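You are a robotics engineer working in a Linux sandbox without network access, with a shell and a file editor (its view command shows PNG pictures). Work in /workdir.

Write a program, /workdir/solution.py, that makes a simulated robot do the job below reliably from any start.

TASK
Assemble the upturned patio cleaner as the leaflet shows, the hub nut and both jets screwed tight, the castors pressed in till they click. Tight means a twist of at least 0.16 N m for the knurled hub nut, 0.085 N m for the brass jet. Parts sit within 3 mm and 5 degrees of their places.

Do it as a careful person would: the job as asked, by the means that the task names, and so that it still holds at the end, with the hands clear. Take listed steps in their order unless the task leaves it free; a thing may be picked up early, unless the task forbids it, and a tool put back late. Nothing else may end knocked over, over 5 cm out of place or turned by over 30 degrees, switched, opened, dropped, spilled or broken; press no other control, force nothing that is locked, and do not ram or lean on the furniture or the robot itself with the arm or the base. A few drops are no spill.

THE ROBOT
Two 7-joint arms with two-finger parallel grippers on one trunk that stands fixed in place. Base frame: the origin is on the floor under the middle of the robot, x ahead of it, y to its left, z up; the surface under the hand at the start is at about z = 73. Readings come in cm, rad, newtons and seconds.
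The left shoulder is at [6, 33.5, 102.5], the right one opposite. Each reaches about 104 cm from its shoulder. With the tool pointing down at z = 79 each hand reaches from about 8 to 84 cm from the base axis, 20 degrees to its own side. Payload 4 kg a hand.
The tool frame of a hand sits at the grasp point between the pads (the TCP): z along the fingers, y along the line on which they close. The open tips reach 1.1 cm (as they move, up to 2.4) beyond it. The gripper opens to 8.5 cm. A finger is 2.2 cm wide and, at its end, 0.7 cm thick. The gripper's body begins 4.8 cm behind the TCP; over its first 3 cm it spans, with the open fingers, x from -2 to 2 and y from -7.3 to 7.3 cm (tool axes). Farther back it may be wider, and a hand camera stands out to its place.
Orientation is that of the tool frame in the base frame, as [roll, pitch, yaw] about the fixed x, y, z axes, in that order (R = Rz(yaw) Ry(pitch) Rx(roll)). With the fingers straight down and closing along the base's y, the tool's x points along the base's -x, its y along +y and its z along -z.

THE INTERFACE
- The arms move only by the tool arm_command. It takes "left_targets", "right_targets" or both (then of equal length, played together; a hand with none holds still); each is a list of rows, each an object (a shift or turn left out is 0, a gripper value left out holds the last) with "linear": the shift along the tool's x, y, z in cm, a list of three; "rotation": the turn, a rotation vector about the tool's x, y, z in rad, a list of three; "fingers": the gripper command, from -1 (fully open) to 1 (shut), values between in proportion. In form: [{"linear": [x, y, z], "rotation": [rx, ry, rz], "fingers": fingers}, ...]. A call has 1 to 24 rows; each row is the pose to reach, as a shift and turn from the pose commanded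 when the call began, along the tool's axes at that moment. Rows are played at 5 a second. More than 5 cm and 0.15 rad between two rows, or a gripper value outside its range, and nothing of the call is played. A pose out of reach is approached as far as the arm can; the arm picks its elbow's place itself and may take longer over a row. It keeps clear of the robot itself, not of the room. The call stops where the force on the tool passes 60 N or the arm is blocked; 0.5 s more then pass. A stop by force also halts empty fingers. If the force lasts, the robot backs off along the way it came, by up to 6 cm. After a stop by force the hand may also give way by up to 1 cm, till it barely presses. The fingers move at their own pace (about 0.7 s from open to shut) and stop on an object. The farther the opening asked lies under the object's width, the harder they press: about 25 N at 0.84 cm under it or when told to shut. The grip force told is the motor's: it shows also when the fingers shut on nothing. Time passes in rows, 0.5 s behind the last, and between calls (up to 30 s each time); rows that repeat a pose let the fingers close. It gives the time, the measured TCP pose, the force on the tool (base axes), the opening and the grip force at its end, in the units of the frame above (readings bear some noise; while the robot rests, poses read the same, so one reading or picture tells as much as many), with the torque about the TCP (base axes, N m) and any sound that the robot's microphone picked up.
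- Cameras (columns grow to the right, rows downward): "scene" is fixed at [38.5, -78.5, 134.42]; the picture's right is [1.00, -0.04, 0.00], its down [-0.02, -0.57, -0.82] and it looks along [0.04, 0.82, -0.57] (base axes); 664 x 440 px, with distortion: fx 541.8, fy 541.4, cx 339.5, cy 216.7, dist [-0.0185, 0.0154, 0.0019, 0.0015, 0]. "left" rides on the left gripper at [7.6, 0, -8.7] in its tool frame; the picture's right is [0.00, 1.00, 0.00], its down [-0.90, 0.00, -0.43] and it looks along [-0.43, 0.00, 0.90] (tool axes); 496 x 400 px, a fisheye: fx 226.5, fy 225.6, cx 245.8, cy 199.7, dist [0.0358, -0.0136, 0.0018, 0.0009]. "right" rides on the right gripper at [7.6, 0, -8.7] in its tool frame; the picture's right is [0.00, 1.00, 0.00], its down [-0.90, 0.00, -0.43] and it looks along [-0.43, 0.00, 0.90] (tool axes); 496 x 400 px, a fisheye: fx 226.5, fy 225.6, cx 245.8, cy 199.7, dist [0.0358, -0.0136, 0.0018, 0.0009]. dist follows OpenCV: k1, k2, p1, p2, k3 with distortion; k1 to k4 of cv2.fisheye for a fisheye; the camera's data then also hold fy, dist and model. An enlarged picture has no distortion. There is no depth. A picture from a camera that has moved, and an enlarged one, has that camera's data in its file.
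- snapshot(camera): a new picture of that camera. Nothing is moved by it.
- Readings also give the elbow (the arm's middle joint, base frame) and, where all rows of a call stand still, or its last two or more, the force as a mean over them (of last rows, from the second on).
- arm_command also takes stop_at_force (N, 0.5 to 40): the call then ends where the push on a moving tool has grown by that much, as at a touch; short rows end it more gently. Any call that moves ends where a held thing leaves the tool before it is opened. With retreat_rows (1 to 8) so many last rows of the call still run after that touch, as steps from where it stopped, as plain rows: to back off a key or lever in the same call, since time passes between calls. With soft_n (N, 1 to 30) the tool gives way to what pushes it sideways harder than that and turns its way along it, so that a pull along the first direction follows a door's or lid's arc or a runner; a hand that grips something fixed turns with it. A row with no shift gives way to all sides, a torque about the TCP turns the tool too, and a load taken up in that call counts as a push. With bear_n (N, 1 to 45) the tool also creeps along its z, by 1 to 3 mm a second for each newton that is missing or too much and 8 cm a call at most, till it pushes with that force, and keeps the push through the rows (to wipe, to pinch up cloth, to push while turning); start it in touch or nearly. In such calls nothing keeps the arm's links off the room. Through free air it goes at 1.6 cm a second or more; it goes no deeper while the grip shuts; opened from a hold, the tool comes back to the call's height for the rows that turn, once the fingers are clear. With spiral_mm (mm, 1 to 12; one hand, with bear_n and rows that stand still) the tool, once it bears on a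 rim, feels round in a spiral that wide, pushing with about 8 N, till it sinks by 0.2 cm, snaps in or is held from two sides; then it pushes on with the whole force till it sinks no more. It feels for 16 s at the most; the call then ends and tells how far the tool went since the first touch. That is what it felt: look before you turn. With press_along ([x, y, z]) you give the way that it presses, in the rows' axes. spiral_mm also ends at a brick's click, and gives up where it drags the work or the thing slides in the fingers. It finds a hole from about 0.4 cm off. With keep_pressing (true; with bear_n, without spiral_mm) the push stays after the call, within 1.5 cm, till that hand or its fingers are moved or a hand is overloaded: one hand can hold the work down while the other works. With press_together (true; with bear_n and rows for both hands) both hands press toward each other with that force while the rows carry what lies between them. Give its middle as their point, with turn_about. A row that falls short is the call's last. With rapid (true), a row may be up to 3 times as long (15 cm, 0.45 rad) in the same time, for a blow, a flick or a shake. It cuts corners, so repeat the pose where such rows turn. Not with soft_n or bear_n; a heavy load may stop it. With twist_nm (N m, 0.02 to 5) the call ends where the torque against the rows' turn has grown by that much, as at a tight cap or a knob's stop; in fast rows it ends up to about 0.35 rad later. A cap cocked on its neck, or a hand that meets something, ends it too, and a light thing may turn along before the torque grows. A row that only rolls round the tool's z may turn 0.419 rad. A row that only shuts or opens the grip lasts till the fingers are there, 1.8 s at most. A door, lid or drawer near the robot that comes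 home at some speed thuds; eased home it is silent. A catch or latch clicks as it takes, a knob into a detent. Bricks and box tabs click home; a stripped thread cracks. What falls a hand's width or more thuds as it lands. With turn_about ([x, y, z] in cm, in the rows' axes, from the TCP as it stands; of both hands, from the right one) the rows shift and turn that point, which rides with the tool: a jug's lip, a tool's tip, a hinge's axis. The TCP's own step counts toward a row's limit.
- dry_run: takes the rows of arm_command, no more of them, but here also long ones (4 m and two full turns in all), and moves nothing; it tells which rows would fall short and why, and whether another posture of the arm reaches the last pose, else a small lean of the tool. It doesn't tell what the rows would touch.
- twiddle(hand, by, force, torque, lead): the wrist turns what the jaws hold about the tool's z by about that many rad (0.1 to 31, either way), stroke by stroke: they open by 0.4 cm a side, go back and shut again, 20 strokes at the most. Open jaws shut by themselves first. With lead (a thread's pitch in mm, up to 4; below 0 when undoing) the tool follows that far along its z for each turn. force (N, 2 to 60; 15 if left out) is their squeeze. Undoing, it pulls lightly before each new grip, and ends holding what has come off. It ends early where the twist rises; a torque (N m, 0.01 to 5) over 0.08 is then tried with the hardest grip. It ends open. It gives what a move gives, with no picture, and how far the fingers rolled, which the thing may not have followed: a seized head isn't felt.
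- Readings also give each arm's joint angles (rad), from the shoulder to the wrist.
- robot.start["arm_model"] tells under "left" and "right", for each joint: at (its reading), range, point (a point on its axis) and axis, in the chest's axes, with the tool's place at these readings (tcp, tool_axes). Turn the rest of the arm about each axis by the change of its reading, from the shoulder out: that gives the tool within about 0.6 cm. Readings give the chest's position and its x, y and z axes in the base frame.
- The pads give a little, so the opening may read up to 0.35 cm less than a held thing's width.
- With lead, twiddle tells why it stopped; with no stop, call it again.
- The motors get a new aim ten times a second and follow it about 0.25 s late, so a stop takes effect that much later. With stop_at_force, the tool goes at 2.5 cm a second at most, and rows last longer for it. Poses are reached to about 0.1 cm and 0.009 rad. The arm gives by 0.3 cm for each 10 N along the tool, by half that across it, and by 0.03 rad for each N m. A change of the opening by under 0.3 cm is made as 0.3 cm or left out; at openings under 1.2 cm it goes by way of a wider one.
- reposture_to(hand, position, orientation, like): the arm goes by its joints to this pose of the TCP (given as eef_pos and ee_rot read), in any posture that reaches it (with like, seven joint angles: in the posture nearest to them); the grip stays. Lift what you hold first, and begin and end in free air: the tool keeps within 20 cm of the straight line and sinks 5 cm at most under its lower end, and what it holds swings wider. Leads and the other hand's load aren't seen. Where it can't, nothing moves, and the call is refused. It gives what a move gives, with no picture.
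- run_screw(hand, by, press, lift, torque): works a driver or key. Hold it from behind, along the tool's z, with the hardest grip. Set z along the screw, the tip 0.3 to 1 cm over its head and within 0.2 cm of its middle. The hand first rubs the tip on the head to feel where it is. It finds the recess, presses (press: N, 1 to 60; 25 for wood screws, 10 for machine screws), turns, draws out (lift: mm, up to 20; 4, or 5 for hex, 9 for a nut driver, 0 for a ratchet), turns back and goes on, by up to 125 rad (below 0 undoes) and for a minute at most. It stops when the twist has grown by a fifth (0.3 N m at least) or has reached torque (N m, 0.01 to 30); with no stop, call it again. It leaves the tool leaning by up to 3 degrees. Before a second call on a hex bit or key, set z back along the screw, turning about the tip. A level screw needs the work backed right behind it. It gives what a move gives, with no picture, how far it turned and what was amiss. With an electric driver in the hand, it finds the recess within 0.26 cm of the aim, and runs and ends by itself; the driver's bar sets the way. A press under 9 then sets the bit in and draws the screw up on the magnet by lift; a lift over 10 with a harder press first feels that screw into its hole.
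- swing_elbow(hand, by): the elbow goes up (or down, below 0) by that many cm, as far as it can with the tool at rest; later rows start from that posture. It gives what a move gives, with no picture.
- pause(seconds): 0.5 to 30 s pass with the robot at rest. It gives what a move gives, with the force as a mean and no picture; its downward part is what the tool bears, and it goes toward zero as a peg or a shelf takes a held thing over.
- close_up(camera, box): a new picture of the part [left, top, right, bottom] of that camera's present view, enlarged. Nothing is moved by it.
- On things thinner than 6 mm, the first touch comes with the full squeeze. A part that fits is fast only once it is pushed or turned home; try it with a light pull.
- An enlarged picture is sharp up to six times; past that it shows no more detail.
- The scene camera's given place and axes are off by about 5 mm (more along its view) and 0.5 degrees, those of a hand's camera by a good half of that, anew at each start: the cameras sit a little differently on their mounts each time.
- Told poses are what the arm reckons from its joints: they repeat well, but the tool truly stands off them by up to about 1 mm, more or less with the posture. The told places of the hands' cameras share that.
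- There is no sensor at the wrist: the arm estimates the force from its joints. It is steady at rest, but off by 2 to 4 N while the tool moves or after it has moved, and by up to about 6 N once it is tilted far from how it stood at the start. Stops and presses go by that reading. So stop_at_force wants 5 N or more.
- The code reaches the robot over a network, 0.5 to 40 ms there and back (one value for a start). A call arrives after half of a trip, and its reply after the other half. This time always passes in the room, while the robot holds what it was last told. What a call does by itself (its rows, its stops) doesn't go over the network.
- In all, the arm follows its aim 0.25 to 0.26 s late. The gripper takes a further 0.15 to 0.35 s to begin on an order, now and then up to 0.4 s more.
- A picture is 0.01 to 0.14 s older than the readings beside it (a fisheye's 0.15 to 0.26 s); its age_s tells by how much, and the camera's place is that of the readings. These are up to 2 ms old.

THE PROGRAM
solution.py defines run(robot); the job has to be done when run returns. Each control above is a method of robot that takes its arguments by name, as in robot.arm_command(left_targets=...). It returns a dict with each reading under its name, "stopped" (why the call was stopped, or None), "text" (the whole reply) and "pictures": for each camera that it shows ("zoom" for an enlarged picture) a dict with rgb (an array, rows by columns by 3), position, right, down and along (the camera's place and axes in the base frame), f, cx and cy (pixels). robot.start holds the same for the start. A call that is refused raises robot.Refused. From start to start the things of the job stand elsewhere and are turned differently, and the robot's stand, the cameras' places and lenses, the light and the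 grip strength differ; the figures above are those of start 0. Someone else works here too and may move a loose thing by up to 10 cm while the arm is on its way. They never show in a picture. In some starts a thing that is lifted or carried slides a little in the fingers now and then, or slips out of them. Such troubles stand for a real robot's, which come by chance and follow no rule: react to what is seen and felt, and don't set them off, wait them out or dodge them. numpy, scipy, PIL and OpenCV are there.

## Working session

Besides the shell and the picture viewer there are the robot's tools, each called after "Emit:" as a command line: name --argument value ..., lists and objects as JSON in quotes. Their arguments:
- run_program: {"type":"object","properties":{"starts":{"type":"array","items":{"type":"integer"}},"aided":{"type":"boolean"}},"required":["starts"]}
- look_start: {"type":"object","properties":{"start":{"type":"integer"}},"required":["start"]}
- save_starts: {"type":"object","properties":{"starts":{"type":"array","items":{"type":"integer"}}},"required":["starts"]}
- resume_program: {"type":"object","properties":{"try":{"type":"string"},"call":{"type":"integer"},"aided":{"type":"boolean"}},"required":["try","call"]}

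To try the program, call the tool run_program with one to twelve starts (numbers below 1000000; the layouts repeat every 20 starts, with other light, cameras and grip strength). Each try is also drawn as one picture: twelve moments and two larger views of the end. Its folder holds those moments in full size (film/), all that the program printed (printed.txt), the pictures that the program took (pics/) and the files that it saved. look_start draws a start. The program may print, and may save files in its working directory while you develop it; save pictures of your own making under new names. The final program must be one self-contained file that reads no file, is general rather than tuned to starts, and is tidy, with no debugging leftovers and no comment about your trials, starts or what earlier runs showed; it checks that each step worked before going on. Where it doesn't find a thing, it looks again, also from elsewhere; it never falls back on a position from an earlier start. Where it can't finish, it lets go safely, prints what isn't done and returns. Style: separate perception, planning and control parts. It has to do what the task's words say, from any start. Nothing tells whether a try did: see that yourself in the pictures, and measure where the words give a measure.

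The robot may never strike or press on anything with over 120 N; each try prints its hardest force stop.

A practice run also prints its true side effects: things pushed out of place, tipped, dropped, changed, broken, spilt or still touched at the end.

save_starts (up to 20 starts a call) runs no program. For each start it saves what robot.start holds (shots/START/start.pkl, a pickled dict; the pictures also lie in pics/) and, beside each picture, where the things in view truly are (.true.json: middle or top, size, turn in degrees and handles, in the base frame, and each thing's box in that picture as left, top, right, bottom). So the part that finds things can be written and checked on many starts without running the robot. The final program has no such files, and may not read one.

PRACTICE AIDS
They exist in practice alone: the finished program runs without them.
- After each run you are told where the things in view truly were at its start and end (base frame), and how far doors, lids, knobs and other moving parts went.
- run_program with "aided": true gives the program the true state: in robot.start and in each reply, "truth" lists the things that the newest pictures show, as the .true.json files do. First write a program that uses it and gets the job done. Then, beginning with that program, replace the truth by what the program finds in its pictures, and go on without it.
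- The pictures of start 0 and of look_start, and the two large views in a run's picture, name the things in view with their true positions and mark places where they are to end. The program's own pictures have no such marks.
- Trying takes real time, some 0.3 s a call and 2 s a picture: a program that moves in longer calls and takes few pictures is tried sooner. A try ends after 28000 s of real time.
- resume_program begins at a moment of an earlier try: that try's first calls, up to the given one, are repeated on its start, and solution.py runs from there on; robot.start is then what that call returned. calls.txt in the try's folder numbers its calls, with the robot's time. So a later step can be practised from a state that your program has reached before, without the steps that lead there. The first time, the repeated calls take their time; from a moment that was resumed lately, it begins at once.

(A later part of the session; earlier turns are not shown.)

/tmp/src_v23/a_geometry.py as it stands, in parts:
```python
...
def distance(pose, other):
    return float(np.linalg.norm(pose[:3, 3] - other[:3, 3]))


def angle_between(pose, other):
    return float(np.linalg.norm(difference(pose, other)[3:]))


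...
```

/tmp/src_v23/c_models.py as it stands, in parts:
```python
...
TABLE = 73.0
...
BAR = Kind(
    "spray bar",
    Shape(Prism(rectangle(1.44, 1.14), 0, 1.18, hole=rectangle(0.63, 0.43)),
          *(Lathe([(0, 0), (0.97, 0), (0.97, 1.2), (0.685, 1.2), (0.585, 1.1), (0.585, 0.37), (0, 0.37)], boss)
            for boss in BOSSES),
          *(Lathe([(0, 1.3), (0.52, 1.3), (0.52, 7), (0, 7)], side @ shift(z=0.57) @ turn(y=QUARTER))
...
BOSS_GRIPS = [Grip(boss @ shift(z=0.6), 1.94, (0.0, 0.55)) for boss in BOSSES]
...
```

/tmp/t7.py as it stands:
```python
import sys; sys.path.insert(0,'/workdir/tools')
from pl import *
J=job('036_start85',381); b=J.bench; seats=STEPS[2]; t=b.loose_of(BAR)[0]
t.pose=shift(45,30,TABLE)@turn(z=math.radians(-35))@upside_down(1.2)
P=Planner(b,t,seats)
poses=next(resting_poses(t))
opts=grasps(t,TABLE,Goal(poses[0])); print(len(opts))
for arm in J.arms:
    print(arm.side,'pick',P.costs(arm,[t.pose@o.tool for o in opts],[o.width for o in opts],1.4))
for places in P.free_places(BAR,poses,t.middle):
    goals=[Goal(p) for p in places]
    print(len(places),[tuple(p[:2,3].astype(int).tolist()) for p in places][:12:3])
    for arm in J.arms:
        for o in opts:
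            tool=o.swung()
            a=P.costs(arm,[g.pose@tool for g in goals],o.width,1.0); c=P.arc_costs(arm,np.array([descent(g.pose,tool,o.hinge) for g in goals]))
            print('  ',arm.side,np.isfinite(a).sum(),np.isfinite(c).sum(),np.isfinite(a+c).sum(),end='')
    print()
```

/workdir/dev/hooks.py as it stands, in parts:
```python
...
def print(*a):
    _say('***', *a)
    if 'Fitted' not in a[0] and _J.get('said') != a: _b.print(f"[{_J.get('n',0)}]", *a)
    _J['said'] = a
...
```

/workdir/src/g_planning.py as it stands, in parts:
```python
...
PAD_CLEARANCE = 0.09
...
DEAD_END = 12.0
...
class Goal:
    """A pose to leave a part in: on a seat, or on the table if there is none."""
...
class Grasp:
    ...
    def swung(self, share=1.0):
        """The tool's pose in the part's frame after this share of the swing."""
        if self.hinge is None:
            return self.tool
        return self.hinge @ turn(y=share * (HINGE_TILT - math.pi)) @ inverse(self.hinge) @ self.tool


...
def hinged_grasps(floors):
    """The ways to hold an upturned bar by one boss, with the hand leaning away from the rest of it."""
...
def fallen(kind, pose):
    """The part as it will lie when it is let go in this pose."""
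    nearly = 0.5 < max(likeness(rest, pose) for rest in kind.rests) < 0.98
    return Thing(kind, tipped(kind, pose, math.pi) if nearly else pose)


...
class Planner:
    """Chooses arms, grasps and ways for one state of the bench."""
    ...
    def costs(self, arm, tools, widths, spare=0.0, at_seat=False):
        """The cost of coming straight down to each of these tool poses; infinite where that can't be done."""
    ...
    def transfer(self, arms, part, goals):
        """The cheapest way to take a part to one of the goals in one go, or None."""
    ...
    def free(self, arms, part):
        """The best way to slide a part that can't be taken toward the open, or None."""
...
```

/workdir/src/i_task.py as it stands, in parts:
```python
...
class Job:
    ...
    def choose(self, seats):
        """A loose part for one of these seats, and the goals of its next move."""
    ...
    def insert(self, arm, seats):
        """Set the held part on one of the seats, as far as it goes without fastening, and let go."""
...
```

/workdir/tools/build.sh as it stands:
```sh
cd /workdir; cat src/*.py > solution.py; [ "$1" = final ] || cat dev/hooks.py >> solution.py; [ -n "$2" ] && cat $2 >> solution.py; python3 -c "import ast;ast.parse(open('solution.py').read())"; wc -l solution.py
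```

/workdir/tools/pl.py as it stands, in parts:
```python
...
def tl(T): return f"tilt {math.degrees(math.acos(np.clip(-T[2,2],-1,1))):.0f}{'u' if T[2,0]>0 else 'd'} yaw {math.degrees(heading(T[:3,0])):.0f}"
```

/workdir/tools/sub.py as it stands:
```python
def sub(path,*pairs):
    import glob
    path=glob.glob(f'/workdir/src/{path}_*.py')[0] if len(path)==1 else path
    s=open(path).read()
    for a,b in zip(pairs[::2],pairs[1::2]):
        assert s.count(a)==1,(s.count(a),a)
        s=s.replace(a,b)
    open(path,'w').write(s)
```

```bash
cd /workdir && python3 - <<'E'
import sys; sys.path.insert(0,'tools')
from sub import sub
sub('g','''    def detour(self, arms, part, goals):
''','''    def onward_cost(self, arms, part, goals):
        """The cost of going on to the goals from a stop, which is high where that takes another stop."""
        move = self.transfer(arms, part, goals)
        if move:
            return move.cost
        if part.kind is BAR and part.pose[2, 2] < -0.5:
            tools = [part.pose @ grasp.tool for grasp in hinged_grasps([(part.pose, TABLE + PAD_CLEARANCE)])]
            return DEAD_END + min(6.0, *(self.costs(arm, tools, BOSS_GRIPS[0].width, 1.4).min() for arm in arms))
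        return DEAD_END

    def detour(self, arms, part, goals):
''',
'''                onward = [self.transfer(arms, fallen(part.kind, pose), goals) for pose in places]
                stops = stops + [Goal(pose, cost=move.cost if move else DEAD_END) for pose, move in zip(places, onward)]
''','''                stops = stops + [Goal(pose, cost=self.onward_cost(arms, fallen(part.kind, pose), goals))
                                 for pose in places if not is_near(pose, part.pose, 2.0, 0.3)]
''')
sub('i','''        for _ in range(6):
            aimed = part.pose @ move.grasp.tool
''','''        for attempt in range(6):
            aimed = part.pose @ move.grasp.tool
''',
'''            planner = Planner(self.bench, part, seats)
            move = planner.free([arm], part) if sliding else planner.transfer([arm], part, goals)
''','''            if attempt < 2 or not is_near(part.pose @ move.grasp.tool, aimed, 0.3, 0.1):
                planner = Planner(self.bench, part, seats)
                move = planner.free([arm], part) if sliding else planner.transfer([arm], part, goals)
''',
'''            if distance(tool, aimed) > 1.5 or angle_between(tool, aimed) > 0.2:
''','''            if not is_near(tool, aimed, 1.5, 0.2):
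''',
'''            if near and distance(tool, aimed) < 0.4 and angle_between(tool, aimed) < 0.1:
''','''            if near and is_near(tool, aimed, 0.4, 0.1):
''',
'''            near = distance(tool, aimed) < 1.5 and angle_between(tool, aimed) < 0.2
''','''            near = is_near(tool, aimed, 1.5, 0.2)
''')
E
cat src/a_geometry.py
```

```text
import contextlib
import copy
import dataclasses
import functools
import itertools
import math

import cv2
import numpy as np
from scipy.spatial.transform import Rotation

# ======================================================================================
# Geometry
# ======================================================================================

UP = np.array([0.0, 0.0, 1.0])


def unit(vector):
    return vector / np.maximum(np.linalg.norm(vector, axis=-1, keepdims=True), 1e-9)


def rotation(vector):
    return cv2.Rodrigues(np.asarray(vector, float))[0]


def rotation_vector(matrix):
    return Rotation.from_matrix(matrix[:3, :3]).as_rotvec()


def frame(position=(0, 0, 0), axes=None):
    pose = np.eye(4)
    pose[:3, 3] = position
    if axes is not None:
        pose[:3, :3] = axes[:3, :3]
    return pose


def shift(x=0.0, y=0.0, z=0.0):
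    return frame((x, y, z))


def turn(x=0.0, y=0.0, z=0.0):
    return frame(axes=rotation((x, y, z)))


def inverse(pose):
    return frame(-pose[:3, :3].T @ pose[:3, 3], pose[:3, :3].T)


def apply(pose, points):
    return np.asarray(points, float) @ pose[:3, :3].T + pose[:3, 3]


def nudged(pose, step):
    """The pose shifted by step[:3] and turned about its origin by step[3:], in outer axes."""
    return frame(pose[:3, 3] + step[:3], rotation(step[3:]) @ pose[:3, :3])


def difference(pose, origin):
    """The step that nudges origin to pose."""
    return np.r_[pose[:3, 3] - origin[:3, 3], rotation_vector(pose[:3, :3] @ origin[:3, :3].T)]


def distance(pose, other):
    return float(np.linalg.norm(pose[:3, 3] - other[:3, 3]))


def angle_between(pose, other):
    return float(np.linalg.norm(difference(pose, other)[3:]))


def raised(pose, height):
    return shift(z=height) @ pose


def pointing_down(position, yaw):
    """A tool pose with the fingers straight down; at yaw 0 its camera is on the robot's side."""
    return shift(*position) @ turn(z=yaw) @ turn(y=math.pi)


def heading(vector):
    return math.atan2(vector[1], vector[0])


def level(angle):
    return np.array([math.cos(angle), math.sin(angle), 0.0])


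def lean(pose):
    """The angle between a pose's z axis and the vertical."""
    return math.acos(np.clip(pose[2, 2], -1, 1))


def wrap(angle, period=2 * math.pi):
    return (angle + period / 2) % period - period / 2


def swing(start, end):
    """The shortest turn that takes one direction to another."""
    axis = np.cross(start, end)
    size = np.linalg.norm(axis)
    if size < 1e-6:
        axis = np.cross(start, (0.6, 0.8, 0.0))
    return frame(axes=rotation(unit(axis) * math.atan2(size, np.dot(start, end))))


def ring(radius, count, phase=0.0):
    angles = phase + np.arange(count) * 2 * math.pi / count
    return radius * np.c_[np.cos(angles), np.sin(angles)]


def rectangle(half_x, half_y):
    return np.array([(half_x, half_y), (-half_x, half_y), (-half_x, -half_y), (half_x, -half_y)])


def grid(*axes):
    """All combinations of the given coordinates, one to a row."""
    return np.stack(np.meshgrid(*axes, indexing="ij"), -1).reshape(-1, len(axes))


def span(low, high, spacing):
    return np.linspace(low, high, math.ceil((high - low) / spacing) + 1)


def box_faces(low, high, spacing):
    """Points on the faces of a box."""
    points = grid(*(span(start, end, spacing) for start, end in zip(low, high)))
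    return points[(np.isclose(points, low) | np.isclose(points, high)).any(1)]
```

```bash
cd /workdir && python3 - <<'E'
import sys; sys.path.insert(0,'tools')
from sub import sub
sub('a','''def raised(pose, height):''','''def is_near(pose, other, reach, angle):
    return distance(pose, other) < reach and angle_between(pose, other) < angle


def raised(pose, height):''')
E
cat >> /tmp/t7.py <<'E'
for k in range(3):
    t0=time.time(); m,g=J.choose(seats)
    print(m.arm.side,f'cost {m.cost:.2f} w{m.grasp.width:.2f}',m.grasp.hinge is not None,tl(m.part.pose@m.grasp.tool),'->',tl(m.goal.pose@m.grasp.swung()),m.goal.pose[:3,3],f'{time.time()-t0:.0f}s')
    if m.goal.seat: break
    t.pose=fallen(BAR,m.goal.pose).pose
E
python3 /tmp/t7.py | tail -3; sh tools/build.sh; cp -r src /tmp/src_v24
```

```text
left cost 13.65 w2.28 False tilt 0u yaw -35 -> tilt 0u yaw -95 [61.  36.  74.2] 7s
left cost 2.32 w1.94 True tilt 34u yaw 85 -> tilt 0d yaw -120 [58. 34. 73.] 1s
left cost 1.39 w2.28 False tilt 0d yaw -120 -> tilt 0d yaw -90 [48.1   8.5  76.25] 0s
2652 solution.py
```

Emit:
run_program --starts '[100,101,102,103,104,105,106,107,108,109]' --aided true

```text
start 100: the program ran to its end; ended at 1449 s after 734 calls; force stops 0; side effects: none; picture: runs/037_start100/film.png
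truly, at the start (base frame, cm): patio cleaner deck middle [41.2, 3.2, 75.9], turned 98.0 degrees; ball bearing middle [60.4, 9.0, 73.6], turned 40.0 degrees; seal collar middle [34.2, 20.8, 73.4], turned 63.0 degrees; spray bar middle [47.0, 21.3, 73.6], turned -2.0 degrees; knurled hub nut middle [38.1, 27.3, 73.7], turned -142.0 degrees; castor middle [30.8, -19.6, 74.0], turned -116.0 degrees; castor middle [62.2, -30.4, 74.0], turned 167.0 degrees; castor middle [59.3, -17.4, 74.1], turned 159.0 degrees; castor middle [42.2, -26.0, 74.0], turned 144.0 degrees; brass jet middle [60.4, -10.6, 73.8], turned 171.0 degrees; brass jet middle [60.0, -2.6, 73.8], turned 112.0 degrees; grease tin middle [53.5, 32.3, 73.8], turned -75.0 degrees; cup seal middle [49.8, -33.8, 73.4], turned -90.0 degrees; brown mailer right inner wall middle [38.7, 33.7, 73.1], turned to -0.0 degrees (shut 90.0, open 0.0); hollow dowel middle [56.5, -34.0, 73.6], turned -90.0 degrees; brown mailer right wall top middle [38.7, 36.7, 73.1], turned to -0.0 degrees (shut 90.0, open 0.0)
truly, at the end (base frame, cm): patio cleaner deck middle [41.2, 3.1, 75.9], turned 99.0 degrees; ball bearing middle [41.2, 3.1, 74.8], turned 57.0 degrees; seal collar middle [41.2, 3.1, 75.9], turned 55.0 degrees; spray bar middle [41.1, 3.1, 76.9], turned -81.0 degrees; knurled hub nut middle [41.2, 3.1, 78.3], turned -144.0 degrees; castor middle [49.6, 13.8, 76.9], turned -81.0 degrees; castor middle [33.0, -8.8, 76.9], turned -81.0 degrees; castor middle [30.0, 10.8, 76.9], turned -81.0 degrees; castor middle [52.5, -5.8, 76.9], turned -81.0 degrees; brass jet middle [42.3, -4.6, 77.9], turned -5.0 degrees; brass jet middle [40.0, 10.8, 77.9], turned -141.0 degrees; alloy pump head middle [36.0, -57.0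, 75.5], turned -90.0 degrees; brown mailer front wall middle [31.3, 51.5, 73.1], turned to 0.0 degrees (shut 90.0, open 0.0); brown mailer middle [38.7, 51.5, 73.1], turned -90.0 degrees; brown mailer right front ear middle [31.4, 41.0, 73.1], turned to -0.0 degrees (shut 90.0, open 0.0); seal retainer middle [36.5, -40.2, 73.5], turned -90.0 degrees
truly, parts that move: brown mailer right inner wall turns from 90 (shut) to 0 (open) degrees: -0 at the start, -0 to -0 on the way, -0 at the end; brown mailer right wall top turns from 90 (shut) to 0 (open) degrees: -0 at the start, -0 to -0 on the way, -0 at the end; brown mailer right outer wall turns from 90 (shut) to 0 (open) degrees: -0 at the start, -0 to -0 on the way, -0 at the end; brown mailer right front ear turns from 90 (shut) to 0 (open) degrees: -0 at the start, -0 to -0 on the way, -0 at the end; brown mailer right lid wing turns from 90 (shut) to 0 (open) degrees: 0 at the start, 0 to 0 on the way, 0 at the end; brown mailer right back ear turns from 90 (shut) to 0 (open) degrees: 0 at the start, 0 to 0 on the way, 0 at the end; brown mailer front wall turns from 90 (shut) to 0 (open) degrees: 0 at the start, 0 to 0 on the way, 0 at the end; brown mailer left front ear turns from 90 (shut) to 0 (open) degrees: -0 at the start, -0 to -0 on the way, -0 at the end
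[734] The patio cleaner is assembled.

start 101: the program ran to its end; ended at 1749 s after 896 calls; force stops 0; side effects: none; picture: runs/037_start101/film.png
truly, at the start (base frame, cm): patio cleaner deck middle [48.0, 8.5, 75.9], turned -90.0 degrees; ball bearing middle [51.6, 25.3, 73.6], turned -64.0 degrees; seal collar middle [45.7, 41.0, 73.4], turned -101.0 degrees; spray bar middle [49.2, 31.8, 73.6], turned 2.0 degrees; knurled hub nut middle [37.6, 26.0, 73.7], turned -135.0 degrees; castor middle [36.1, -10.1, 74.3], turned -11.0 degrees; castor middle [33.3, -17.3, 74.0], turned -159.0 degrees; castor middle [30.8, -1.6, 74.0], turned -105.0 degrees; castor middle [59.1, -9.2, 74.2], turned 154.0 degrees; brass jet middle [32.1, 10.5, 73.8], turned 63.0 degrees; brass jet middle [50.2, -19.0, 73.8], turned -130.0 degrees; cup seal middle [49.8, -23.8, 73.4], turned -90.0 degrees; hollow dowel middle [56.5, -24.0, 73.6], turned -90.0 degrees; cup seal middle [42.9, -24.1, 73.4], turned -90.0 degrees; seal retainer middle [49.7, -30.4, 73.5], turned -90.0 degrees; hollow dowel middle [56.5, -30.5, 73.6], turned -90.0 degrees
truly, at the end (base frame, cm): patio cleaner deck middle [48.0, 8.5, 75.9], turned -90.0 degrees; ball bearing middle [48.1, 8.4, 74.8], turned -78.0 degrees; seal collar middle [48.0, 8.4, 75.9], turned -149.0 degrees; spray bar middle [48.1, 8.4, 76.9], turned -90.0 degrees; knurled hub nut middle [48.0, 8.5, 78.3], turned -146.0 degrees; castor middle [57.8, -2.1, 76.9], turned -91.0 degrees; castor middle [58.0, 17.7, 76.9], turned -90.0 degrees; castor middle [38.2, 17.8, 76.9], turned -90.0 degrees; castor middle [38.1, -2.0, 76.9], turned -90.0 degrees; brass jet middle [48.1, 16.2, 77.9], turned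 97.0 degrees; brass jet middle [48.0, 0.6, 77.9], turned 0.0 degrees; alloy pump head middle [36.0, -47.0, 75.5], turned -90.0 degrees; brown mailer right front ear middle [31.4, 51.0, 73.1], turned to -0.0 degrees (shut 90.0, open 0.0); brown mailer right outer wall middle [38.7, 49.9, 73.1], turned to -0.0 degrees (shut 90.0, open 0.0); brown mailer right wall top middle [38.7, 46.7, 73.1], turned to -0.0 degrees (shut 90.0, open 0.0); brown mailer right inner wall middle [38.7, 43.7, 73.1], turned to -0.0 degrees (shut 90.0, open 0.0)
truly, parts that move: brown mailer right inner wall turns from 90 (shut) to 0 (open) degrees: -0 at the start, -0 to -0 on the way, -0 at the end; brown mailer right wall top turns from 90 (shut) to 0 (open) degrees: -0 at the start, -0 to -0 on the way, -0 at the end; brown mailer right outer wall turns from 90 (shut) to 0 (open) degrees: -0 at the start, -0 to -0 on the way, -0 at the end; brown mailer right front ear turns from 90 (shut) to 0 (open) degrees: -0 at the start, -0 to -0 on the way, -0 at the end; brown mailer right back ear turns from 90 (shut) to 0 (open) degrees: 0 at the start, 0 to 0 on the way, 0 at the end; brown mailer right lid wing turns from 90 (shut) to 0 (open) degrees: 0 at the start, 0 to 0 on the way, 0 at the end; brown mailer front wall turns from 90 (shut) to 0 (open) degrees: 0 at the start, 0 to 0 on the way, 0 at the end
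[360] Setback: the brass jet isn't on its seat
[896] The patio cleaner is assembled.

start 102: the program ran to its end; ended at 1419 s after 729 calls; force stops 0; side effects: none; picture: runs/037_start102/film.png
truly, at the start (base frame, cm): patio cleaner deck middle [49.4, 0.4, 75.9], turned -86.0 degrees; ball bearing middle [46.6, 16.3, 73.6], turned -97.0 degrees; seal collar middle [36.6, 25.7, 73.4], turned -150.0 degrees; spray bar middle [55.4, 21.9, 73.6], turned 1.0 degrees; knurled hub nut middle [30.8, 12.8, 73.7], turned -49.0 degrees; castor middle [30.5, 4.8, 74.0], turned 128.0 degrees; castor middle [30.9, -2.5, 74.0], turned -45.0 degrees; castor middle [29.5, -10.9, 74.0], turned 126.0 degrees; castor middle [41.6, -26.0, 74.0], turned -146.0 degrees; brass jet middle [33.3, -27.2, 73.8], turned 42.0 degrees; brass jet middle [63.2, -16.3, 73.8], turned -128.0 degrees; cup seal middle [49.8, -33.8, 73.4], turned -90.0 degrees; hollow dowel middle [56.5, -34.0, 73.6], turned -90.0 degrees; cup seal middle [42.9, -34.1, 73.4], turned -90.0 degrees; cup seal middle [36.8, -33.6, 73.4], turned -90.0 degrees; seal retainer middle [49.7, -40.4, 73.5], turned -90.0 degrees
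truly, at the end (base frame, cm): patio cleaner deck middle [49.2, 0.3, 75.9], turned -84.0 degrees; ball bearing middle [49.2, 0.3, 74.8], turned -100.0 degrees; seal collar middle [49.2, 0.3, 75.9], turned -175.0 degrees; spray bar middle [49.2, 0.3, 76.9], turned -84.0 degrees; knurled hub nut middle [49.2, 0.3, 78.3], turned 20.0 degrees; castor middle [38.4, 8.5, 76.9], turned -84.0 degrees; castor middle [40.4, -11.2, 76.9], turned -85.0 degrees; castor middle [60.1, -9.2, 76.9], turned -84.0 degrees; castor middle [58.1, 10.5, 76.9], turned -84.0 degrees; brass jet middle [48.4, 8.0, 77.9], turned -174.0 degrees; brass jet middle [50.1, -7.5, 77.9], turned 18.0 degrees; alloy pump head middle [36.0, -57.0, 75.5], turned -90.0 degrees; brown mailer front wall middle [31.3, 51.5, 73.1], turned to 0.0 degrees (shut 90.0, open 0.0); brown mailer middle [38.7, 51.5, 73.1], turned -90.0 degrees; brown mailer right front ear middle [31.4, 41.0, 73.1], turned to -0.0 degrees (shut 90.0, open 0.0); seal retainer middle [36.5, -40.2, 73.5], turned -90.0 degrees
truly, parts that move: brown mailer right inner wall turns from 90 (shut) to 0 (open) degrees: -0 at the start, -0 to -0 on the way, -0 at the end; brown mailer right wall top turns from 90 (shut) to 0 (open) degrees: -0 at the start, -0 to -0 on the way, -0 at the end; brown mailer right outer wall turns from 90 (shut) to 0 (open) degrees: -0 at the start, -0 to -0 on the way, -0 at the end; brown mailer right front ear turns from 90 (shut) to 0 (open) degrees: -0 at the start, -0 to -0 on the way, -0 at the end; brown mailer right lid wing turns from 90 (shut) to 0 (open) degrees: 0 at the start, 0 to 0 on the way, 0 at the end; brown mailer right back ear turns from 90 (shut) to 0 (open) degrees: 0 at the start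, 0 to 0 on the way, 0 at the end; brown mailer front wall turns from 90 (shut) to 0 (open) degrees: 0 at the start, 0 to 0 on the way, 0 at the end; brown mailer left front ear turns from 90 (shut) to 0 (open) degrees: -0 at the start, -0 to -0 on the way, -0 at the end
[239] Setback: the brass jet isn't where it was seen
[729] The patio cleaner is assembled.

start 103: the program ran to its end; ended at 1466 s after 760 calls; force stops 0; side effects: none; picture: runs/037_start103/film.png
truly, at the start (base frame, cm): patio cleaner deck middle [55.9, 4.6, 75.9], turned -88.0 degrees; ball bearing middle [62.7, 26.3, 73.6], turned 109.0 degrees; seal collar middle [33.3, -3.6, 73.4], turned -65.0 degrees; spray bar middle [50.2, 26.6, 73.6], turned -175.0 degrees; knurled hub nut middle [37.0, 2.1, 73.7], turned -65.0 degrees; castor middle [64.4, -19.0, 74.0], turned 71.0 degrees; castor middle [40.4, 18.2, 74.0], turned 178.0 degrees; castor middle [54.6, -19.9, 74.0], turned 85.0 degrees; castor middle [39.3, -15.8, 74.0], turned -20.0 degrees; brass jet middle [46.4, -19.3, 73.8], turned 112.0 degrees; brass jet middle [67.3, -9.9, 73.8], turned 140.0 degrees; cup seal middle [41.8, -28.6, 73.4], turned -90.0 degrees; cup seal middle [47.9, -29.1, 73.4], turned -90.0 degrees; grease tin middle [58.5, 37.3, 73.8], turned -75.0 degrees; cup seal middle [54.8, -28.8, 73.4], turned -90.0 degrees; brown mailer right inner wall middle [43.7, 38.7, 73.1], turned to -0.0 degrees (shut 90.0, open 0.0)
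truly, at the end (base frame, cm): patio cleaner deck middle [55.9, 4.6, 75.9], turned -88.0 degrees; ball bearing middle [55.9, 4.6, 74.8], turned 79.0 degrees; seal collar middle [55.9, 4.6, 75.9], turned -35.0 degrees; spray bar middle [55.9, 4.7, 76.9], turned 93.0 degrees; knurled hub nut middle [55.9, 4.6, 78.3], turned -43.0 degrees; castor middle [66.1, -5.6, 76.9], turned -89.0 degrees; castor middle [65.5, 14.2, 76.9], turned -88.0 degrees; castor middle [45.7, 13.6, 76.9], turned -88.0 degrees; castor middle [46.3, -6.2, 76.9], turned -88.0 degrees; brass jet middle [55.5, 12.5, 77.9], turned -162.0 degrees; brass jet middle [56.2, -3.1, 77.9], turned -178.0 degrees; alloy pump head middle [41.0, -52.0, 75.5], turned -90.0 degrees; brown mailer right front ear middle [36.4, 46.0, 73.1], turned to -0.0 degrees (shut 90.0, open 0.0); brown mailer front wall middle [36.3, 56.5, 73.1], turned to 0.0 degrees (shut 90.0, open 0.0); brown mailer right outer wall middle [43.7, 44.8, 73.1], turned to -0.0 degrees (shut 90.0, open 0.0); brown mailer middle [43.7, 56.5, 73.1], turned -90.0 degrees
truly, parts that move: brown mailer right inner wall turns from 90 (shut) to 0 (open) degrees: -0 at the start, -0 to -0 on the way, -0 at the end; brown mailer right wall top turns from 90 (shut) to 0 (open) degrees: -0 at the start, -0 to -0 on the way, -0 at the end; brown mailer right outer wall turns from 90 (shut) to 0 (open) degrees: -0 at the start, -0 to -0 on the way, -0 at the end; brown mailer right front ear turns from 90 (shut) to 0 (open) degrees: -0 at the start, -0 to -0 on the way, -0 at the end; brown mailer right back ear turns from 90 (shut) to 0 (open) degrees: 0 at the start, 0 to 0 on the way, 0 at the end; brown mailer front wall turns from 90 (shut)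 to 0 (open) degrees: 0 at the start, 0 to 0 on the way, 0 at the end; brown mailer right lid wing turns from 90 (shut) to 0 (open) degrees: 0 at the start, 0 to 0 on the way, 0 at the end
[536] Setback: something lies where the castor was to go
[760] The patio cleaner is assembled.

start 104: the program ran to its end; ended at 1671 s after 833 calls; force stops 0; side effects: none; picture: runs/037_start104/film.png
truly, at the start (base frame, cm): patio cleaner deck middle [43.7, 8.4, 75.9], turned -90.0 degrees; ball bearing middle [35.4, 34.2, 73.6], turned -16.0 degrees; seal collar middle [40.5, 28.5, 73.4], turned 24.0 degrees; spray bar middle [27.9, 28.7, 73.6], turned -97.0 degrees; knurled hub nut middle [54.9, 34.0, 73.7], turned 27.0 degrees; castor middle [28.7, -8.4, 74.0], turned 135.0 degrees; castor middle [23.5, 5.6, 74.0], turned 126.0 degrees; castor middle [25.1, 14.1, 74.0], turned -141.0 degrees; castor middle [51.4, -6.5, 76.2], turned -67.0 degrees; brass jet middle [24.7, -1.8, 73.8], turned -9.0 degrees; brass jet middle [58.6, 5.1, 73.8], turned 33.0 degrees; grease tin middle [48.5, 42.3, 73.8], turned -75.0 degrees; cup seal middle [44.8, -23.8, 73.4], turned -90.0 degrees; hollow dowel middle [51.5, -24.0, 73.6], turned -90.0 degrees; cup seal middle [37.9, -24.1, 73.4], turned -90.0 degrees; brown mailer right inner wall middle [33.7, 43.7, 73.1], turned to -0.0 degrees (shut 90.0, open 0.0)
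truly, at the end (base frame, cm): patio cleaner deck middle [43.9, 8.0, 75.9], turned -90.0 degrees; ball bearing middle [43.9, 8.0, 74.8], turned -44.0 degrees; seal collar middle [43.9, 8.0, 75.9], turned 9.0 degrees; spray bar middle [43.9, 8.0, 76.9], turned 91.0 degrees; knurled hub nut middle [43.9, 8.0, 78.3], turned -2.0 degrees; castor middle [34.0, 17.3, 76.9], turned -89.0 degrees; castor middle [53.8, -2.5, 76.9], turned -90.0 degrees; castor middle [53.8, 17.3, 76.9], turned -90.0 degrees; castor middle [34.0, -2.5, 76.9], turned -90.0 degrees; brass jet middle [44.0, 0.2, 77.9], turned -30.0 degrees; brass jet middle [43.8, 15.8, 77.9], turned -179.0 degrees; alloy pump head middle [31.0, -47.0, 75.5], turned -90.0 degrees; brown mailer right outer wall middle [33.7, 49.8, 73.1], turned to -0.0 degrees (shut 90.0, open 0.0); brown mailer right wall top middle [33.7, 46.7, 73.1], turned to -0.0 degrees (shut 90.0, open 0.0); brown mailer right front ear middle [26.4, 51.0, 73.1], turned to -0.0 degrees (shut 90.0, open 0.0); brown mailer right inner wall middle [33.7, 43.7, 73.1], turned to -0.0 degrees (shut 90.0, open 0.0)
truly, parts that move: brown mailer right inner wall turns from 90 (shut) to 0 (open) degrees: -0 at the start, -0 to -0 on the way, -0 at the end; brown mailer right wall top turns from 90 (shut) to 0 (open) degrees: -0 at the start, -0 to -0 on the way, -0 at the end; brown mailer right outer wall turns from 90 (shut) to 0 (open) degrees: -0 at the start, -0 to -0 on the way, -0 at the end; brown mailer right front ear turns from 90 (shut) to 0 (open) degrees: -0 at the start, -0 to -0 on the way, -0 at the end; brown mailer right lid wing turns from 90 (shut) to 0 (open) degrees: 0 at the start, 0 to 0 on the way, 0 at the end; brown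 mailer right back ear turns from 90 (shut) to 0 (open) degrees: 0 at the start, 0 to 0 on the way, 0 at the end
[77] Setback: the ball bearing left the fingers
[238] Setback: the spray bar doesn't go onto its seat
[833] The patio cleaner is assembled.

start 105: the program ran to its end; ended at 1391 s after 729 calls; force stops 0; side effects: none; picture: runs/037_start105/film.png
truly, at the start (base frame, cm): patio cleaner deck middle [48.0, 8.5, 75.9], turned -90.0 degrees; ball bearing middle [63.3, 8.0, 73.6], turned 168.0 degrees; seal collar middle [66.8, 31.2, 73.4], turned -114.0 degrees; spray bar middle [36.7, 31.2, 73.6], turned 135.0 degrees; knurled hub nut middle [30.8, 16.1, 73.7], turned -38.0 degrees; castor middle [29.7, 1.6, 74.0], turned 16.0 degrees; castor middle [29.8, -8.9, 74.0], turned 10.0 degrees; castor middle [63.5, -8.4, 74.0], turned 111.0 degrees; castor middle [39.5, -6.1, 76.2], turned -112.0 degrees; brass jet middle [40.6, -16.0, 73.8], turned -20.0 degrees; brass jet middle [54.7, -14.8, 73.8], turned -122.0 degrees; grease tin middle [53.5, 42.3, 73.8], turned -75.0 degrees; cup seal middle [42.9, -24.1, 73.4], turned -90.0 degrees; cup seal middle [49.8, -23.8, 73.4], turned -90.0 degrees; cup seal middle [36.8, -23.6, 73.4], turned -90.0 degrees; brown mailer right inner wall middle [38.7, 43.7, 73.1], turned to -0.0 degrees (shut 90.0, open 0.0)
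truly, at the end (base frame, cm): patio cleaner deck middle [48.1, 8.8, 75.9], turned -90.0 degrees; ball bearing middle [48.1, 8.8, 74.8], turned 159.0 degrees; seal collar middle [48.1, 8.8, 75.9], turned -144.0 degrees; spray bar middle [48.1, 8.8, 76.9], turned 90.0 degrees; knurled hub nut middle [48.1, 8.8, 78.3], turned -21.0 degrees; castor middle [58.0, 18.0, 76.9], turned -90.0 degrees; castor middle [58.0, -1.8, 76.9], turned -90.0 degrees; castor middle [38.2, 18.1, 76.9], turned -90.0 degrees; castor middle [38.2, -1.7, 76.9], turned -91.0 degrees; brass jet middle [48.1, 16.6, 77.9], turned 165.0 degrees; brass jet middle [48.1, 1.0, 77.9], turned 3.0 degrees; alloy pump head middle [36.0, -47.0, 75.5], turned -90.0 degrees; brown mailer right front ear middle [31.4, 51.0, 73.1], turned to -0.0 degrees (shut 90.0, open 0.0); brown mailer right outer wall middle [38.7, 49.9, 73.1], turned to -0.0 degrees (shut 90.0, open 0.0); brown mailer right wall top middle [38.7, 46.7, 73.1], turned to -0.0 degrees (shut 90.0, open 0.0); brown mailer right inner wall middle [38.7, 43.7, 73.1], turned to -0.0 degrees (shut 90.0, open 0.0)
truly, parts that move: brown mailer right inner wall turns from 90 (shut) to 0 (open) degrees: -0 at the start, -0 to -0 on the way, -0 at the end; brown mailer right wall top turns from 90 (shut) to 0 (open) degrees: -0 at the start, -0 to -0 on the way, -0 at the end; brown mailer right back ear turns from 90 (shut) to 0 (open) degrees: 0 at the start, 0 to 0 on the way, 0 at the end; brown mailer right outer wall turns from 90 (shut) to 0 (open) degrees: -0 at the start, -0 to -0 on the way, -0 at the end; brown mailer right front ear turns from 90 (shut) to 0 (open) degrees: -0 at the start, -0 to -0 on the way, -0 at the end; brown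 mailer right lid wing turns from 90 (shut) to 0 (open) degrees: 0 at the start, 0 to 0 on the way, 0 at the end; brown mailer front wall turns from 90 (shut) to 0 (open) degrees: 0 at the start, 0 to 0 on the way, 0 at the end
[517] Setback: the castor isn't where it was seen
[729] The patio cleaner is assembled.

start 106: the program ran to its end; ended at 1828 s after 1078 calls; force stops 0; side effects: none; picture: runs/037_start106/film.png
truly, at the start (base frame, cm): patio cleaner deck middle [53.0, 8.5, 75.9], turned -90.0 degrees; ball bearing middle [52.5, 24.8, 73.6], turned 62.0 degrees; seal collar middle [69.1, 18.8, 73.4], turned 170.0 degrees; spray bar middle [36.0, 16.7, 73.6], turned -90.0 degrees; knurled hub nut middle [65.5, 27.6, 73.7], turned 77.0 degrees; castor middle [35.7, -6.1, 74.0], turned 31.0 degrees; castor middle [37.1, 3.2, 74.0], turned -96.0 degrees; castor middle [68.2, -0.4, 74.0], turned 157.0 degrees; castor middle [68.4, -16.6, 74.0], turned -159.0 degrees; brass jet middle [40.7, -15.7, 73.8], turned -55.0 degrees; brass jet middle [50.4, -15.6, 73.8], turned -134.0 degrees; grease tin middle [58.5, 42.3, 73.8], turned -75.0 degrees; brown mailer right inner wall middle [43.7, 43.7, 73.1], turned to -0.0 degrees (shut 90.0, open 0.0); cup seal middle [41.8, -23.6, 73.4], turned -90.0 degrees; cup seal middle [47.9, -24.1, 73.4], turned -90.0 degrees; brown mailer right wall top middle [43.7, 46.7, 73.1], turned to -0.0 degrees (shut 90.0, open 0.0)
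truly, at the end (base frame, cm): patio cleaner deck middle [53.0, 8.5, 75.9], turned -90.0 degrees; ball bearing middle [53.0, 8.5, 74.8], turned 58.0 degrees; seal collar middle [53.0, 8.5, 75.9], turned 158.0 degrees; spray bar middle [53.0, 8.5, 76.9], turned -90.0 degrees; knurled hub nut middle [53.0, 8.5, 78.3], turned 58.0 degrees; castor middle [63.0, -2.0, 76.9], turned -90.0 degrees; castor middle [43.1, 17.8, 76.9], turned -89.0 degrees; castor middle [43.2, -2.0, 76.9], turned -90.0 degrees; castor middle [62.9, 17.8, 76.9], turned -90.0 degrees; brass jet middle [53.0, 0.7, 77.9], turned -35.0 degrees; brass jet middle [53.0, 16.3, 77.9], turned 135.0 degrees; alloy pump head middle [41.0, -47.0, 75.5], turned -90.0 degrees; brown mailer right front ear middle [36.4, 51.0, 73.1], turned to -0.0 degrees (shut 90.0, open 0.0); brown mailer right outer wall middle [43.7, 49.9, 73.1], turned to -0.0 degrees (shut 90.0, open 0.0); brown mailer right wall top middle [43.7, 46.7, 73.1], turned to -0.0 degrees (shut 90.0, open 0.0); brown mailer front wall middle [36.3, 61.5, 73.1], turned to 0.0 degrees (shut 90.0, open 0.0)
truly, parts that move: brown mailer right inner wall turns from 90 (shut) to 0 (open) degrees: -0 at the start, -0 to -0 on the way, -0 at the end; brown mailer right wall top turns from 90 (shut) to 0 (open) degrees: -0 at the start, -0 to -0 on the way, -0 at the end; brown mailer right outer wall turns from 90 (shut) to 0 (open) degrees: -0 at the start, -0 to -0 on the way, -0 at the end; brown mailer right front ear turns from 90 (shut) to 0 (open) degrees: -0 at the start, -0 to -0 on the way, -0 at the end; brown mailer right back ear turns from 90 (shut) to 0 (open) degrees: 0 at the start, 0 to 0 on the way, 0 at the end; brown mailer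 front wall turns from 90 (shut) to 0 (open) degrees: 0 at the start, 0 to 0 on the way, 0 at the end; brown mailer right lid wing turns from 90 (shut) to 0 (open) degrees: 0 at the start, 0 to 0 on the way, 0 at the end
[80] Setback: the ball bearing left the fingers
[411] Setback: the brass jet isn't on its seat
[481] Setback: the brass jet isn't where it was seen
[608] Setback: the brass jet is hidden from the hand's camera
[612] Setback: the brass jet isn't where it was seen
[1078] The patio cleaner is assembled.

start 107: the program ran to its end; ended at 1379 s after 685 calls; force stops 0; side effects: none; picture: runs/037_start107/film.png
truly, at the start (base frame, cm): patio cleaner deck middle [44.5, 1.1, 75.9], turned -179.0 degrees; ball bearing middle [52.2, 17.9, 73.6], turned 92.0 degrees; seal collar middle [41.2, 18.2, 73.4], turned -121.0 degrees; spray bar middle [35.2, 24.5, 73.6], turned 177.0 degrees; knurled hub nut middle [26.0, -16.7, 73.7], turned -24.0 degrees; castor middle [45.3, -23.4, 74.0], turned -26.0 degrees; castor middle [48.3, -14.8, 74.0], turned -98.0 degrees; castor middle [25.7, -0.5, 74.0], turned -34.0 degrees; castor middle [56.5, -26.5, 74.0], turned -149.0 degrees; brass jet middle [33.3, -13.4, 73.8], turned 110.0 degrees; brass jet middle [26.9, -27.1, 73.8], turned 54.0 degrees; hollow dowel middle [51.5, -34.0, 73.6], turned -90.0 degrees; hollow dowel middle [51.5, -40.5, 73.6], turned -90.0 degrees; cup seal middle [44.8, -33.8, 73.4], turned -90.0 degrees; seal retainer middle [44.7, -40.4, 73.5], turned -90.0 degrees; leaflet middle [71.4, -57.0, 86.3], turned -90.0 degrees
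truly, at the end (base frame, cm): patio cleaner deck middle [44.5, 1.1, 75.9], turned -179.0 degrees; ball bearing middle [44.5, 1.1, 74.8], turned 95.0 degrees; seal collar middle [44.5, 1.1, 75.9], turned -132.0 degrees; spray bar middle [44.6, 1.1, 76.9], turned -179.0 degrees; knurled hub nut middle [44.5, 1.1, 78.3], turned 1.0 degrees; castor middle [54.0, -8.6, 76.9], turned -179.0 degrees; castor middle [33.8, 10.8, 76.9], turned -179.0 degrees; castor middle [34.2, -9.0, 76.9], turned -179.0 degrees; castor middle [53.6, 11.2, 76.9], turned -179.0 degrees; brass jet middle [36.8, 0.9, 77.9], turned -60.0 degrees; brass jet middle [52.3, 1.3, 77.9], turned 91.0 degrees; alloy pump head middle [31.0, -57.0, 75.5], turned -90.0 degrees; brown mailer middle [33.7, 51.5, 73.1], turned -90.0 degrees; brown mailer front wall middle [26.3, 51.5, 73.1], turned to 0.0 degrees (shut 90.0, open 0.0); seal retainer middle [31.5, -40.2, 73.5], turned -90.0 degrees; brown mailer back wall middle [41.1, 51.5, 73.1], turned to -0.0 degrees (shut 90.0, open 0.0)
truly, parts that move: brown mailer right inner wall turns from 90 (shut) to 0 (open) degrees: -0 at the start, -0 to -0 on the way, -0 at the end; brown mailer right wall top turns from 90 (shut) to 0 (open) degrees: -0 at the start, -0 to -0 on the way, -0 at the end; brown mailer right front ear turns from 90 (shut) to 0 (open) degrees: -0 at the start, -0 to -0 on the way, -0 at the end; brown mailer right outer wall turns from 90 (shut) to 0 (open) degrees: -0 at the start, -0 to -0 on the way, -0 at the end; brown mailer right lid wing turns from 90 (shut) to 0 (open) degrees: 0 at the start, 0 to 0 on the way, 0 at the end; brown mailer right back ear turns from 90 (shut) to 0 (open) degrees: 0 at the start, 0 to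 0 on the way, 0 at the end; brown mailer front wall turns from 90 (shut) to 0 (open) degrees: 0 at the start, 0 to 0 on the way, 0 at the end; brown mailer back wall turns from 90 (shut) to 0 (open) degrees: -0 at the start, -0 to -0 on the way, -0 at the end
[685] The patio cleaner is assembled.

start 108: the program ran to its end; ended at 686 s after 611 calls; force stops 0; side effects: none; picture: runs/037_start108/film.png
truly, at the start (base frame, cm): patio cleaner deck middle [49.8, -5.7, 75.9], turned -90.0 degrees; ball bearing middle [52.8, 17.2, 73.6], turned 22.0 degrees; seal collar middle [36.5, 9.4, 73.4], turned 78.0 degrees; spray bar middle [36.5, 19.0, 73.6], turned 176.0 degrees; knurled hub nut middle [51.1, 9.1, 73.7], turned -73.0 degrees; castor middle [45.0, -20.0, 74.0], turned -103.0 degrees; castor middle [32.4, -11.9, 74.0], turned -43.0 degrees; castor middle [63.0, -31.8, 74.0], turned 172.0 degrees; castor middle [30.4, -24.0, 74.0], turned -108.0 degrees; brass jet middle [62.1, -20.5, 73.8], turned -87.0 degrees; brass jet middle [32.6, -18.6, 73.8], turned 67.0 degrees; cup seal middle [49.8, -38.8, 73.4], turned -90.0 degrees; cup seal middle [42.9, -39.1, 73.4], turned -90.0 degrees; grease tin middle [53.5, 27.3, 73.8], turned -75.0 degrees; cup seal middle [36.8, -38.6, 73.4], turned -90.0 degrees; hollow dowel middle [56.5, -39.0, 73.6], turned -90.0 degrees
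truly, at the end (base frame, cm): patio cleaner deck middle [49.8, -5.7, 75.9], turned -90.0 degrees; ball bearing middle [71.1, 5.5, 74.6], turned 167.0 degrees; seal collar middle [36.5, 9.4, 73.4], turned 78.0 degrees; spray bar middle [36.5, 19.0, 73.6], turned 176.0 degrees; knurled hub nut middle [51.1, 9.1, 73.7], turned -73.0 degrees; castor middle [45.0, -20.0, 74.0], turned -103.0 degrees; castor middle [32.4, -11.9, 74.0], turned -43.0 degrees; castor middle [63.0, -31.8, 74.0], turned 172.0 degrees; castor middle [30.4, -24.0, 74.0], turned -108.0 degrees; brass jet middle [62.1, -20.5, 73.8], turned -87.0 degrees; brass jet middle [32.6, -18.6, 73.8], turned 67.0 degrees; alloy pump head middle [36.0, -62.0, 75.5], turned -90.0 degrees; brown mailer front wall middle [31.3, 46.5, 73.1], turned to 0.0 degrees (shut 90.0, open 0.0); seal retainer middle [36.5, -45.2, 73.5], turned -90.0 degrees; brown mailer left front ear middle [31.4, 57.0, 73.1], turned to -0.0 degrees (shut 90.0, open 0.0); brown mailer middle [38.7, 46.5, 73.1], turned -90.0 degrees
truly, parts that move: brown mailer right inner wall turns from 90 (shut) to 0 (open) degrees: -0 at the start, -0 to -0 on the way, -0 at the end; brown mailer right wall top turns from 90 (shut) to 0 (open) degrees: -0 at the start, -0 to -0 on the way, -0 at the end; brown mailer right front ear turns from 90 (shut) to 0 (open) degrees: -0 at the start, -0 to -0 on the way, -0 at the end; brown mailer right outer wall turns from 90 (shut) to 0 (open) degrees: -0 at the start, -0 to -0 on the way, -0 at the end; brown mailer front wall turns from 90 (shut) to 0 (open) degrees: 0 at the start, 0 to 0 on the way, 0 at the end; brown mailer right lid wing turns from 90 (shut) to 0 (open) degrees: 0 at the start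, 0 to 0 on the way, 0 at the end; brown mailer right back ear turns from 90 (shut) to 0 (open) degrees: 0 at the start, 0 to 0 on the way, 0 at the end; brown mailer left front ear turns from 90 (shut) to 0 (open) degrees: -0 at the start, -0 to -0 on the way, -0 at the end
[79] Setback: the ball bearing left the fingers
[146] Setback: no ball bearing is to be seen
[611] Not done: ball bearing, blue collar, spray bar, hub nut, brass jet, brass jet, castor, castor, castor, castor

start 109: the program ran to its end; ended at 1488 s after 726 calls; force stops 0; side effects: none; picture: runs/037_start109/film.png
truly, at the start (base frame, cm): patio cleaner deck middle [46.4, -1.0, 75.9], turned -94.0 degrees; ball bearing middle [29.0, -15.1, 73.6], turned -141.0 degrees; seal collar middle [58.6, 22.6, 73.4], turned -157.0 degrees; spray bar middle [50.1, 14.9, 73.6], turned 7.0 degrees; knurled hub nut middle [32.1, 22.1, 73.7], turned 1.0 degrees; castor middle [43.2, -27.1, 74.0], turned 70.0 degrees; castor middle [51.8, -24.1, 74.0], turned -95.0 degrees; castor middle [65.0, -29.8, 74.0], turned 125.0 degrees; castor middle [57.5, -23.7, 74.0], turned -132.0 degrees; brass jet middle [28.3, 5.1, 73.8], turned 20.0 degrees; brass jet middle [61.2, 2.2, 73.8], turned 111.0 degrees; grease tin middle [53.5, 32.3, 73.8], turned -75.0 degrees; cup seal middle [49.8, -33.8, 73.4], turned -90.0 degrees; hollow dowel middle [56.5, -34.0, 73.6], turned -90.0 degrees; cup seal middle [42.9, -34.1, 73.4], turned -90.0 degrees; cup seal middle [36.8, -33.6, 73.4], turned -90.0 degrees
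truly, at the end (base frame, cm): patio cleaner deck middle [46.3, -1.0, 75.9], turned -94.0 degrees; ball bearing middle [46.3, -1.1, 74.8], turned -117.0 degrees; seal collar middle [46.3, -1.0, 75.9], turned 167.0 degrees; spray bar middle [46.3, -1.1, 76.9], turned 86.0 degrees; knurled hub nut middle [46.3, -1.0, 78.3], turned -14.0 degrees; castor middle [55.4, -12.2, 76.9], turned -94.0 degrees; castor middle [56.8, 7.5, 76.9], turned -94.0 degrees; castor middle [37.1, 8.9, 76.9], turned -94.0 degrees; castor middle [35.7, -10.8, 76.9], turned -94.0 degrees; brass jet middle [46.8, 6.7, 77.9], turned -3.0 degrees; brass jet middle [45.8, -8.8, 77.9], turned -3.0 degrees; alloy pump head middle [36.0, -57.0, 75.5], turned -90.0 degrees; brown mailer front wall middle [31.3, 51.5, 73.1], turned to 0.0 degrees (shut 90.0, open 0.0); brown mailer middle [38.7, 51.5, 73.1], turned -90.0 degrees; brown mailer right front ear middle [31.4, 41.0, 73.1], turned to -0.0 degrees (shut 90.0, open 0.0); seal retainer middle [36.5, -40.2, 73.5], turned -90.0 degrees
truly, parts that move: brown mailer right inner wall turns from 90 (shut) to 0 (open) degrees: -0 at the start, -0 to -0 on the way, -0 at the end; brown mailer right wall top turns from 90 (shut) to 0 (open) degrees: -0 at the start, -0 to -0 on the way, -0 at the end; brown mailer right outer wall turns from 90 (shut) to 0 (open) degrees: -0 at the start, -0 to -0 on the way, -0 at the end; brown mailer right front ear turns from 90 (shut) to 0 (open) degrees: -0 at the start, -0 to -0 on the way, -0 at the end; brown mailer right lid wing turns from 90 (shut) to 0 (open) degrees: 0 at the start, 0 to 0 on the way, 0 at the end; brown mailer right back ear turns from 90 (shut) to 0 (open) degrees: 0 at the start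, 0 to 0 on the way, 0 at the end; brown mailer front wall turns from 90 (shut) to 0 (open) degrees: 0 at the start, 0 to 0 on the way, 0 at the end; brown mailer left front ear turns from 90 (shut) to 0 (open) degrees: -0 at the start, -0 to -0 on the way, -0 at the end
[726] The patio cleaner is assembled.
```

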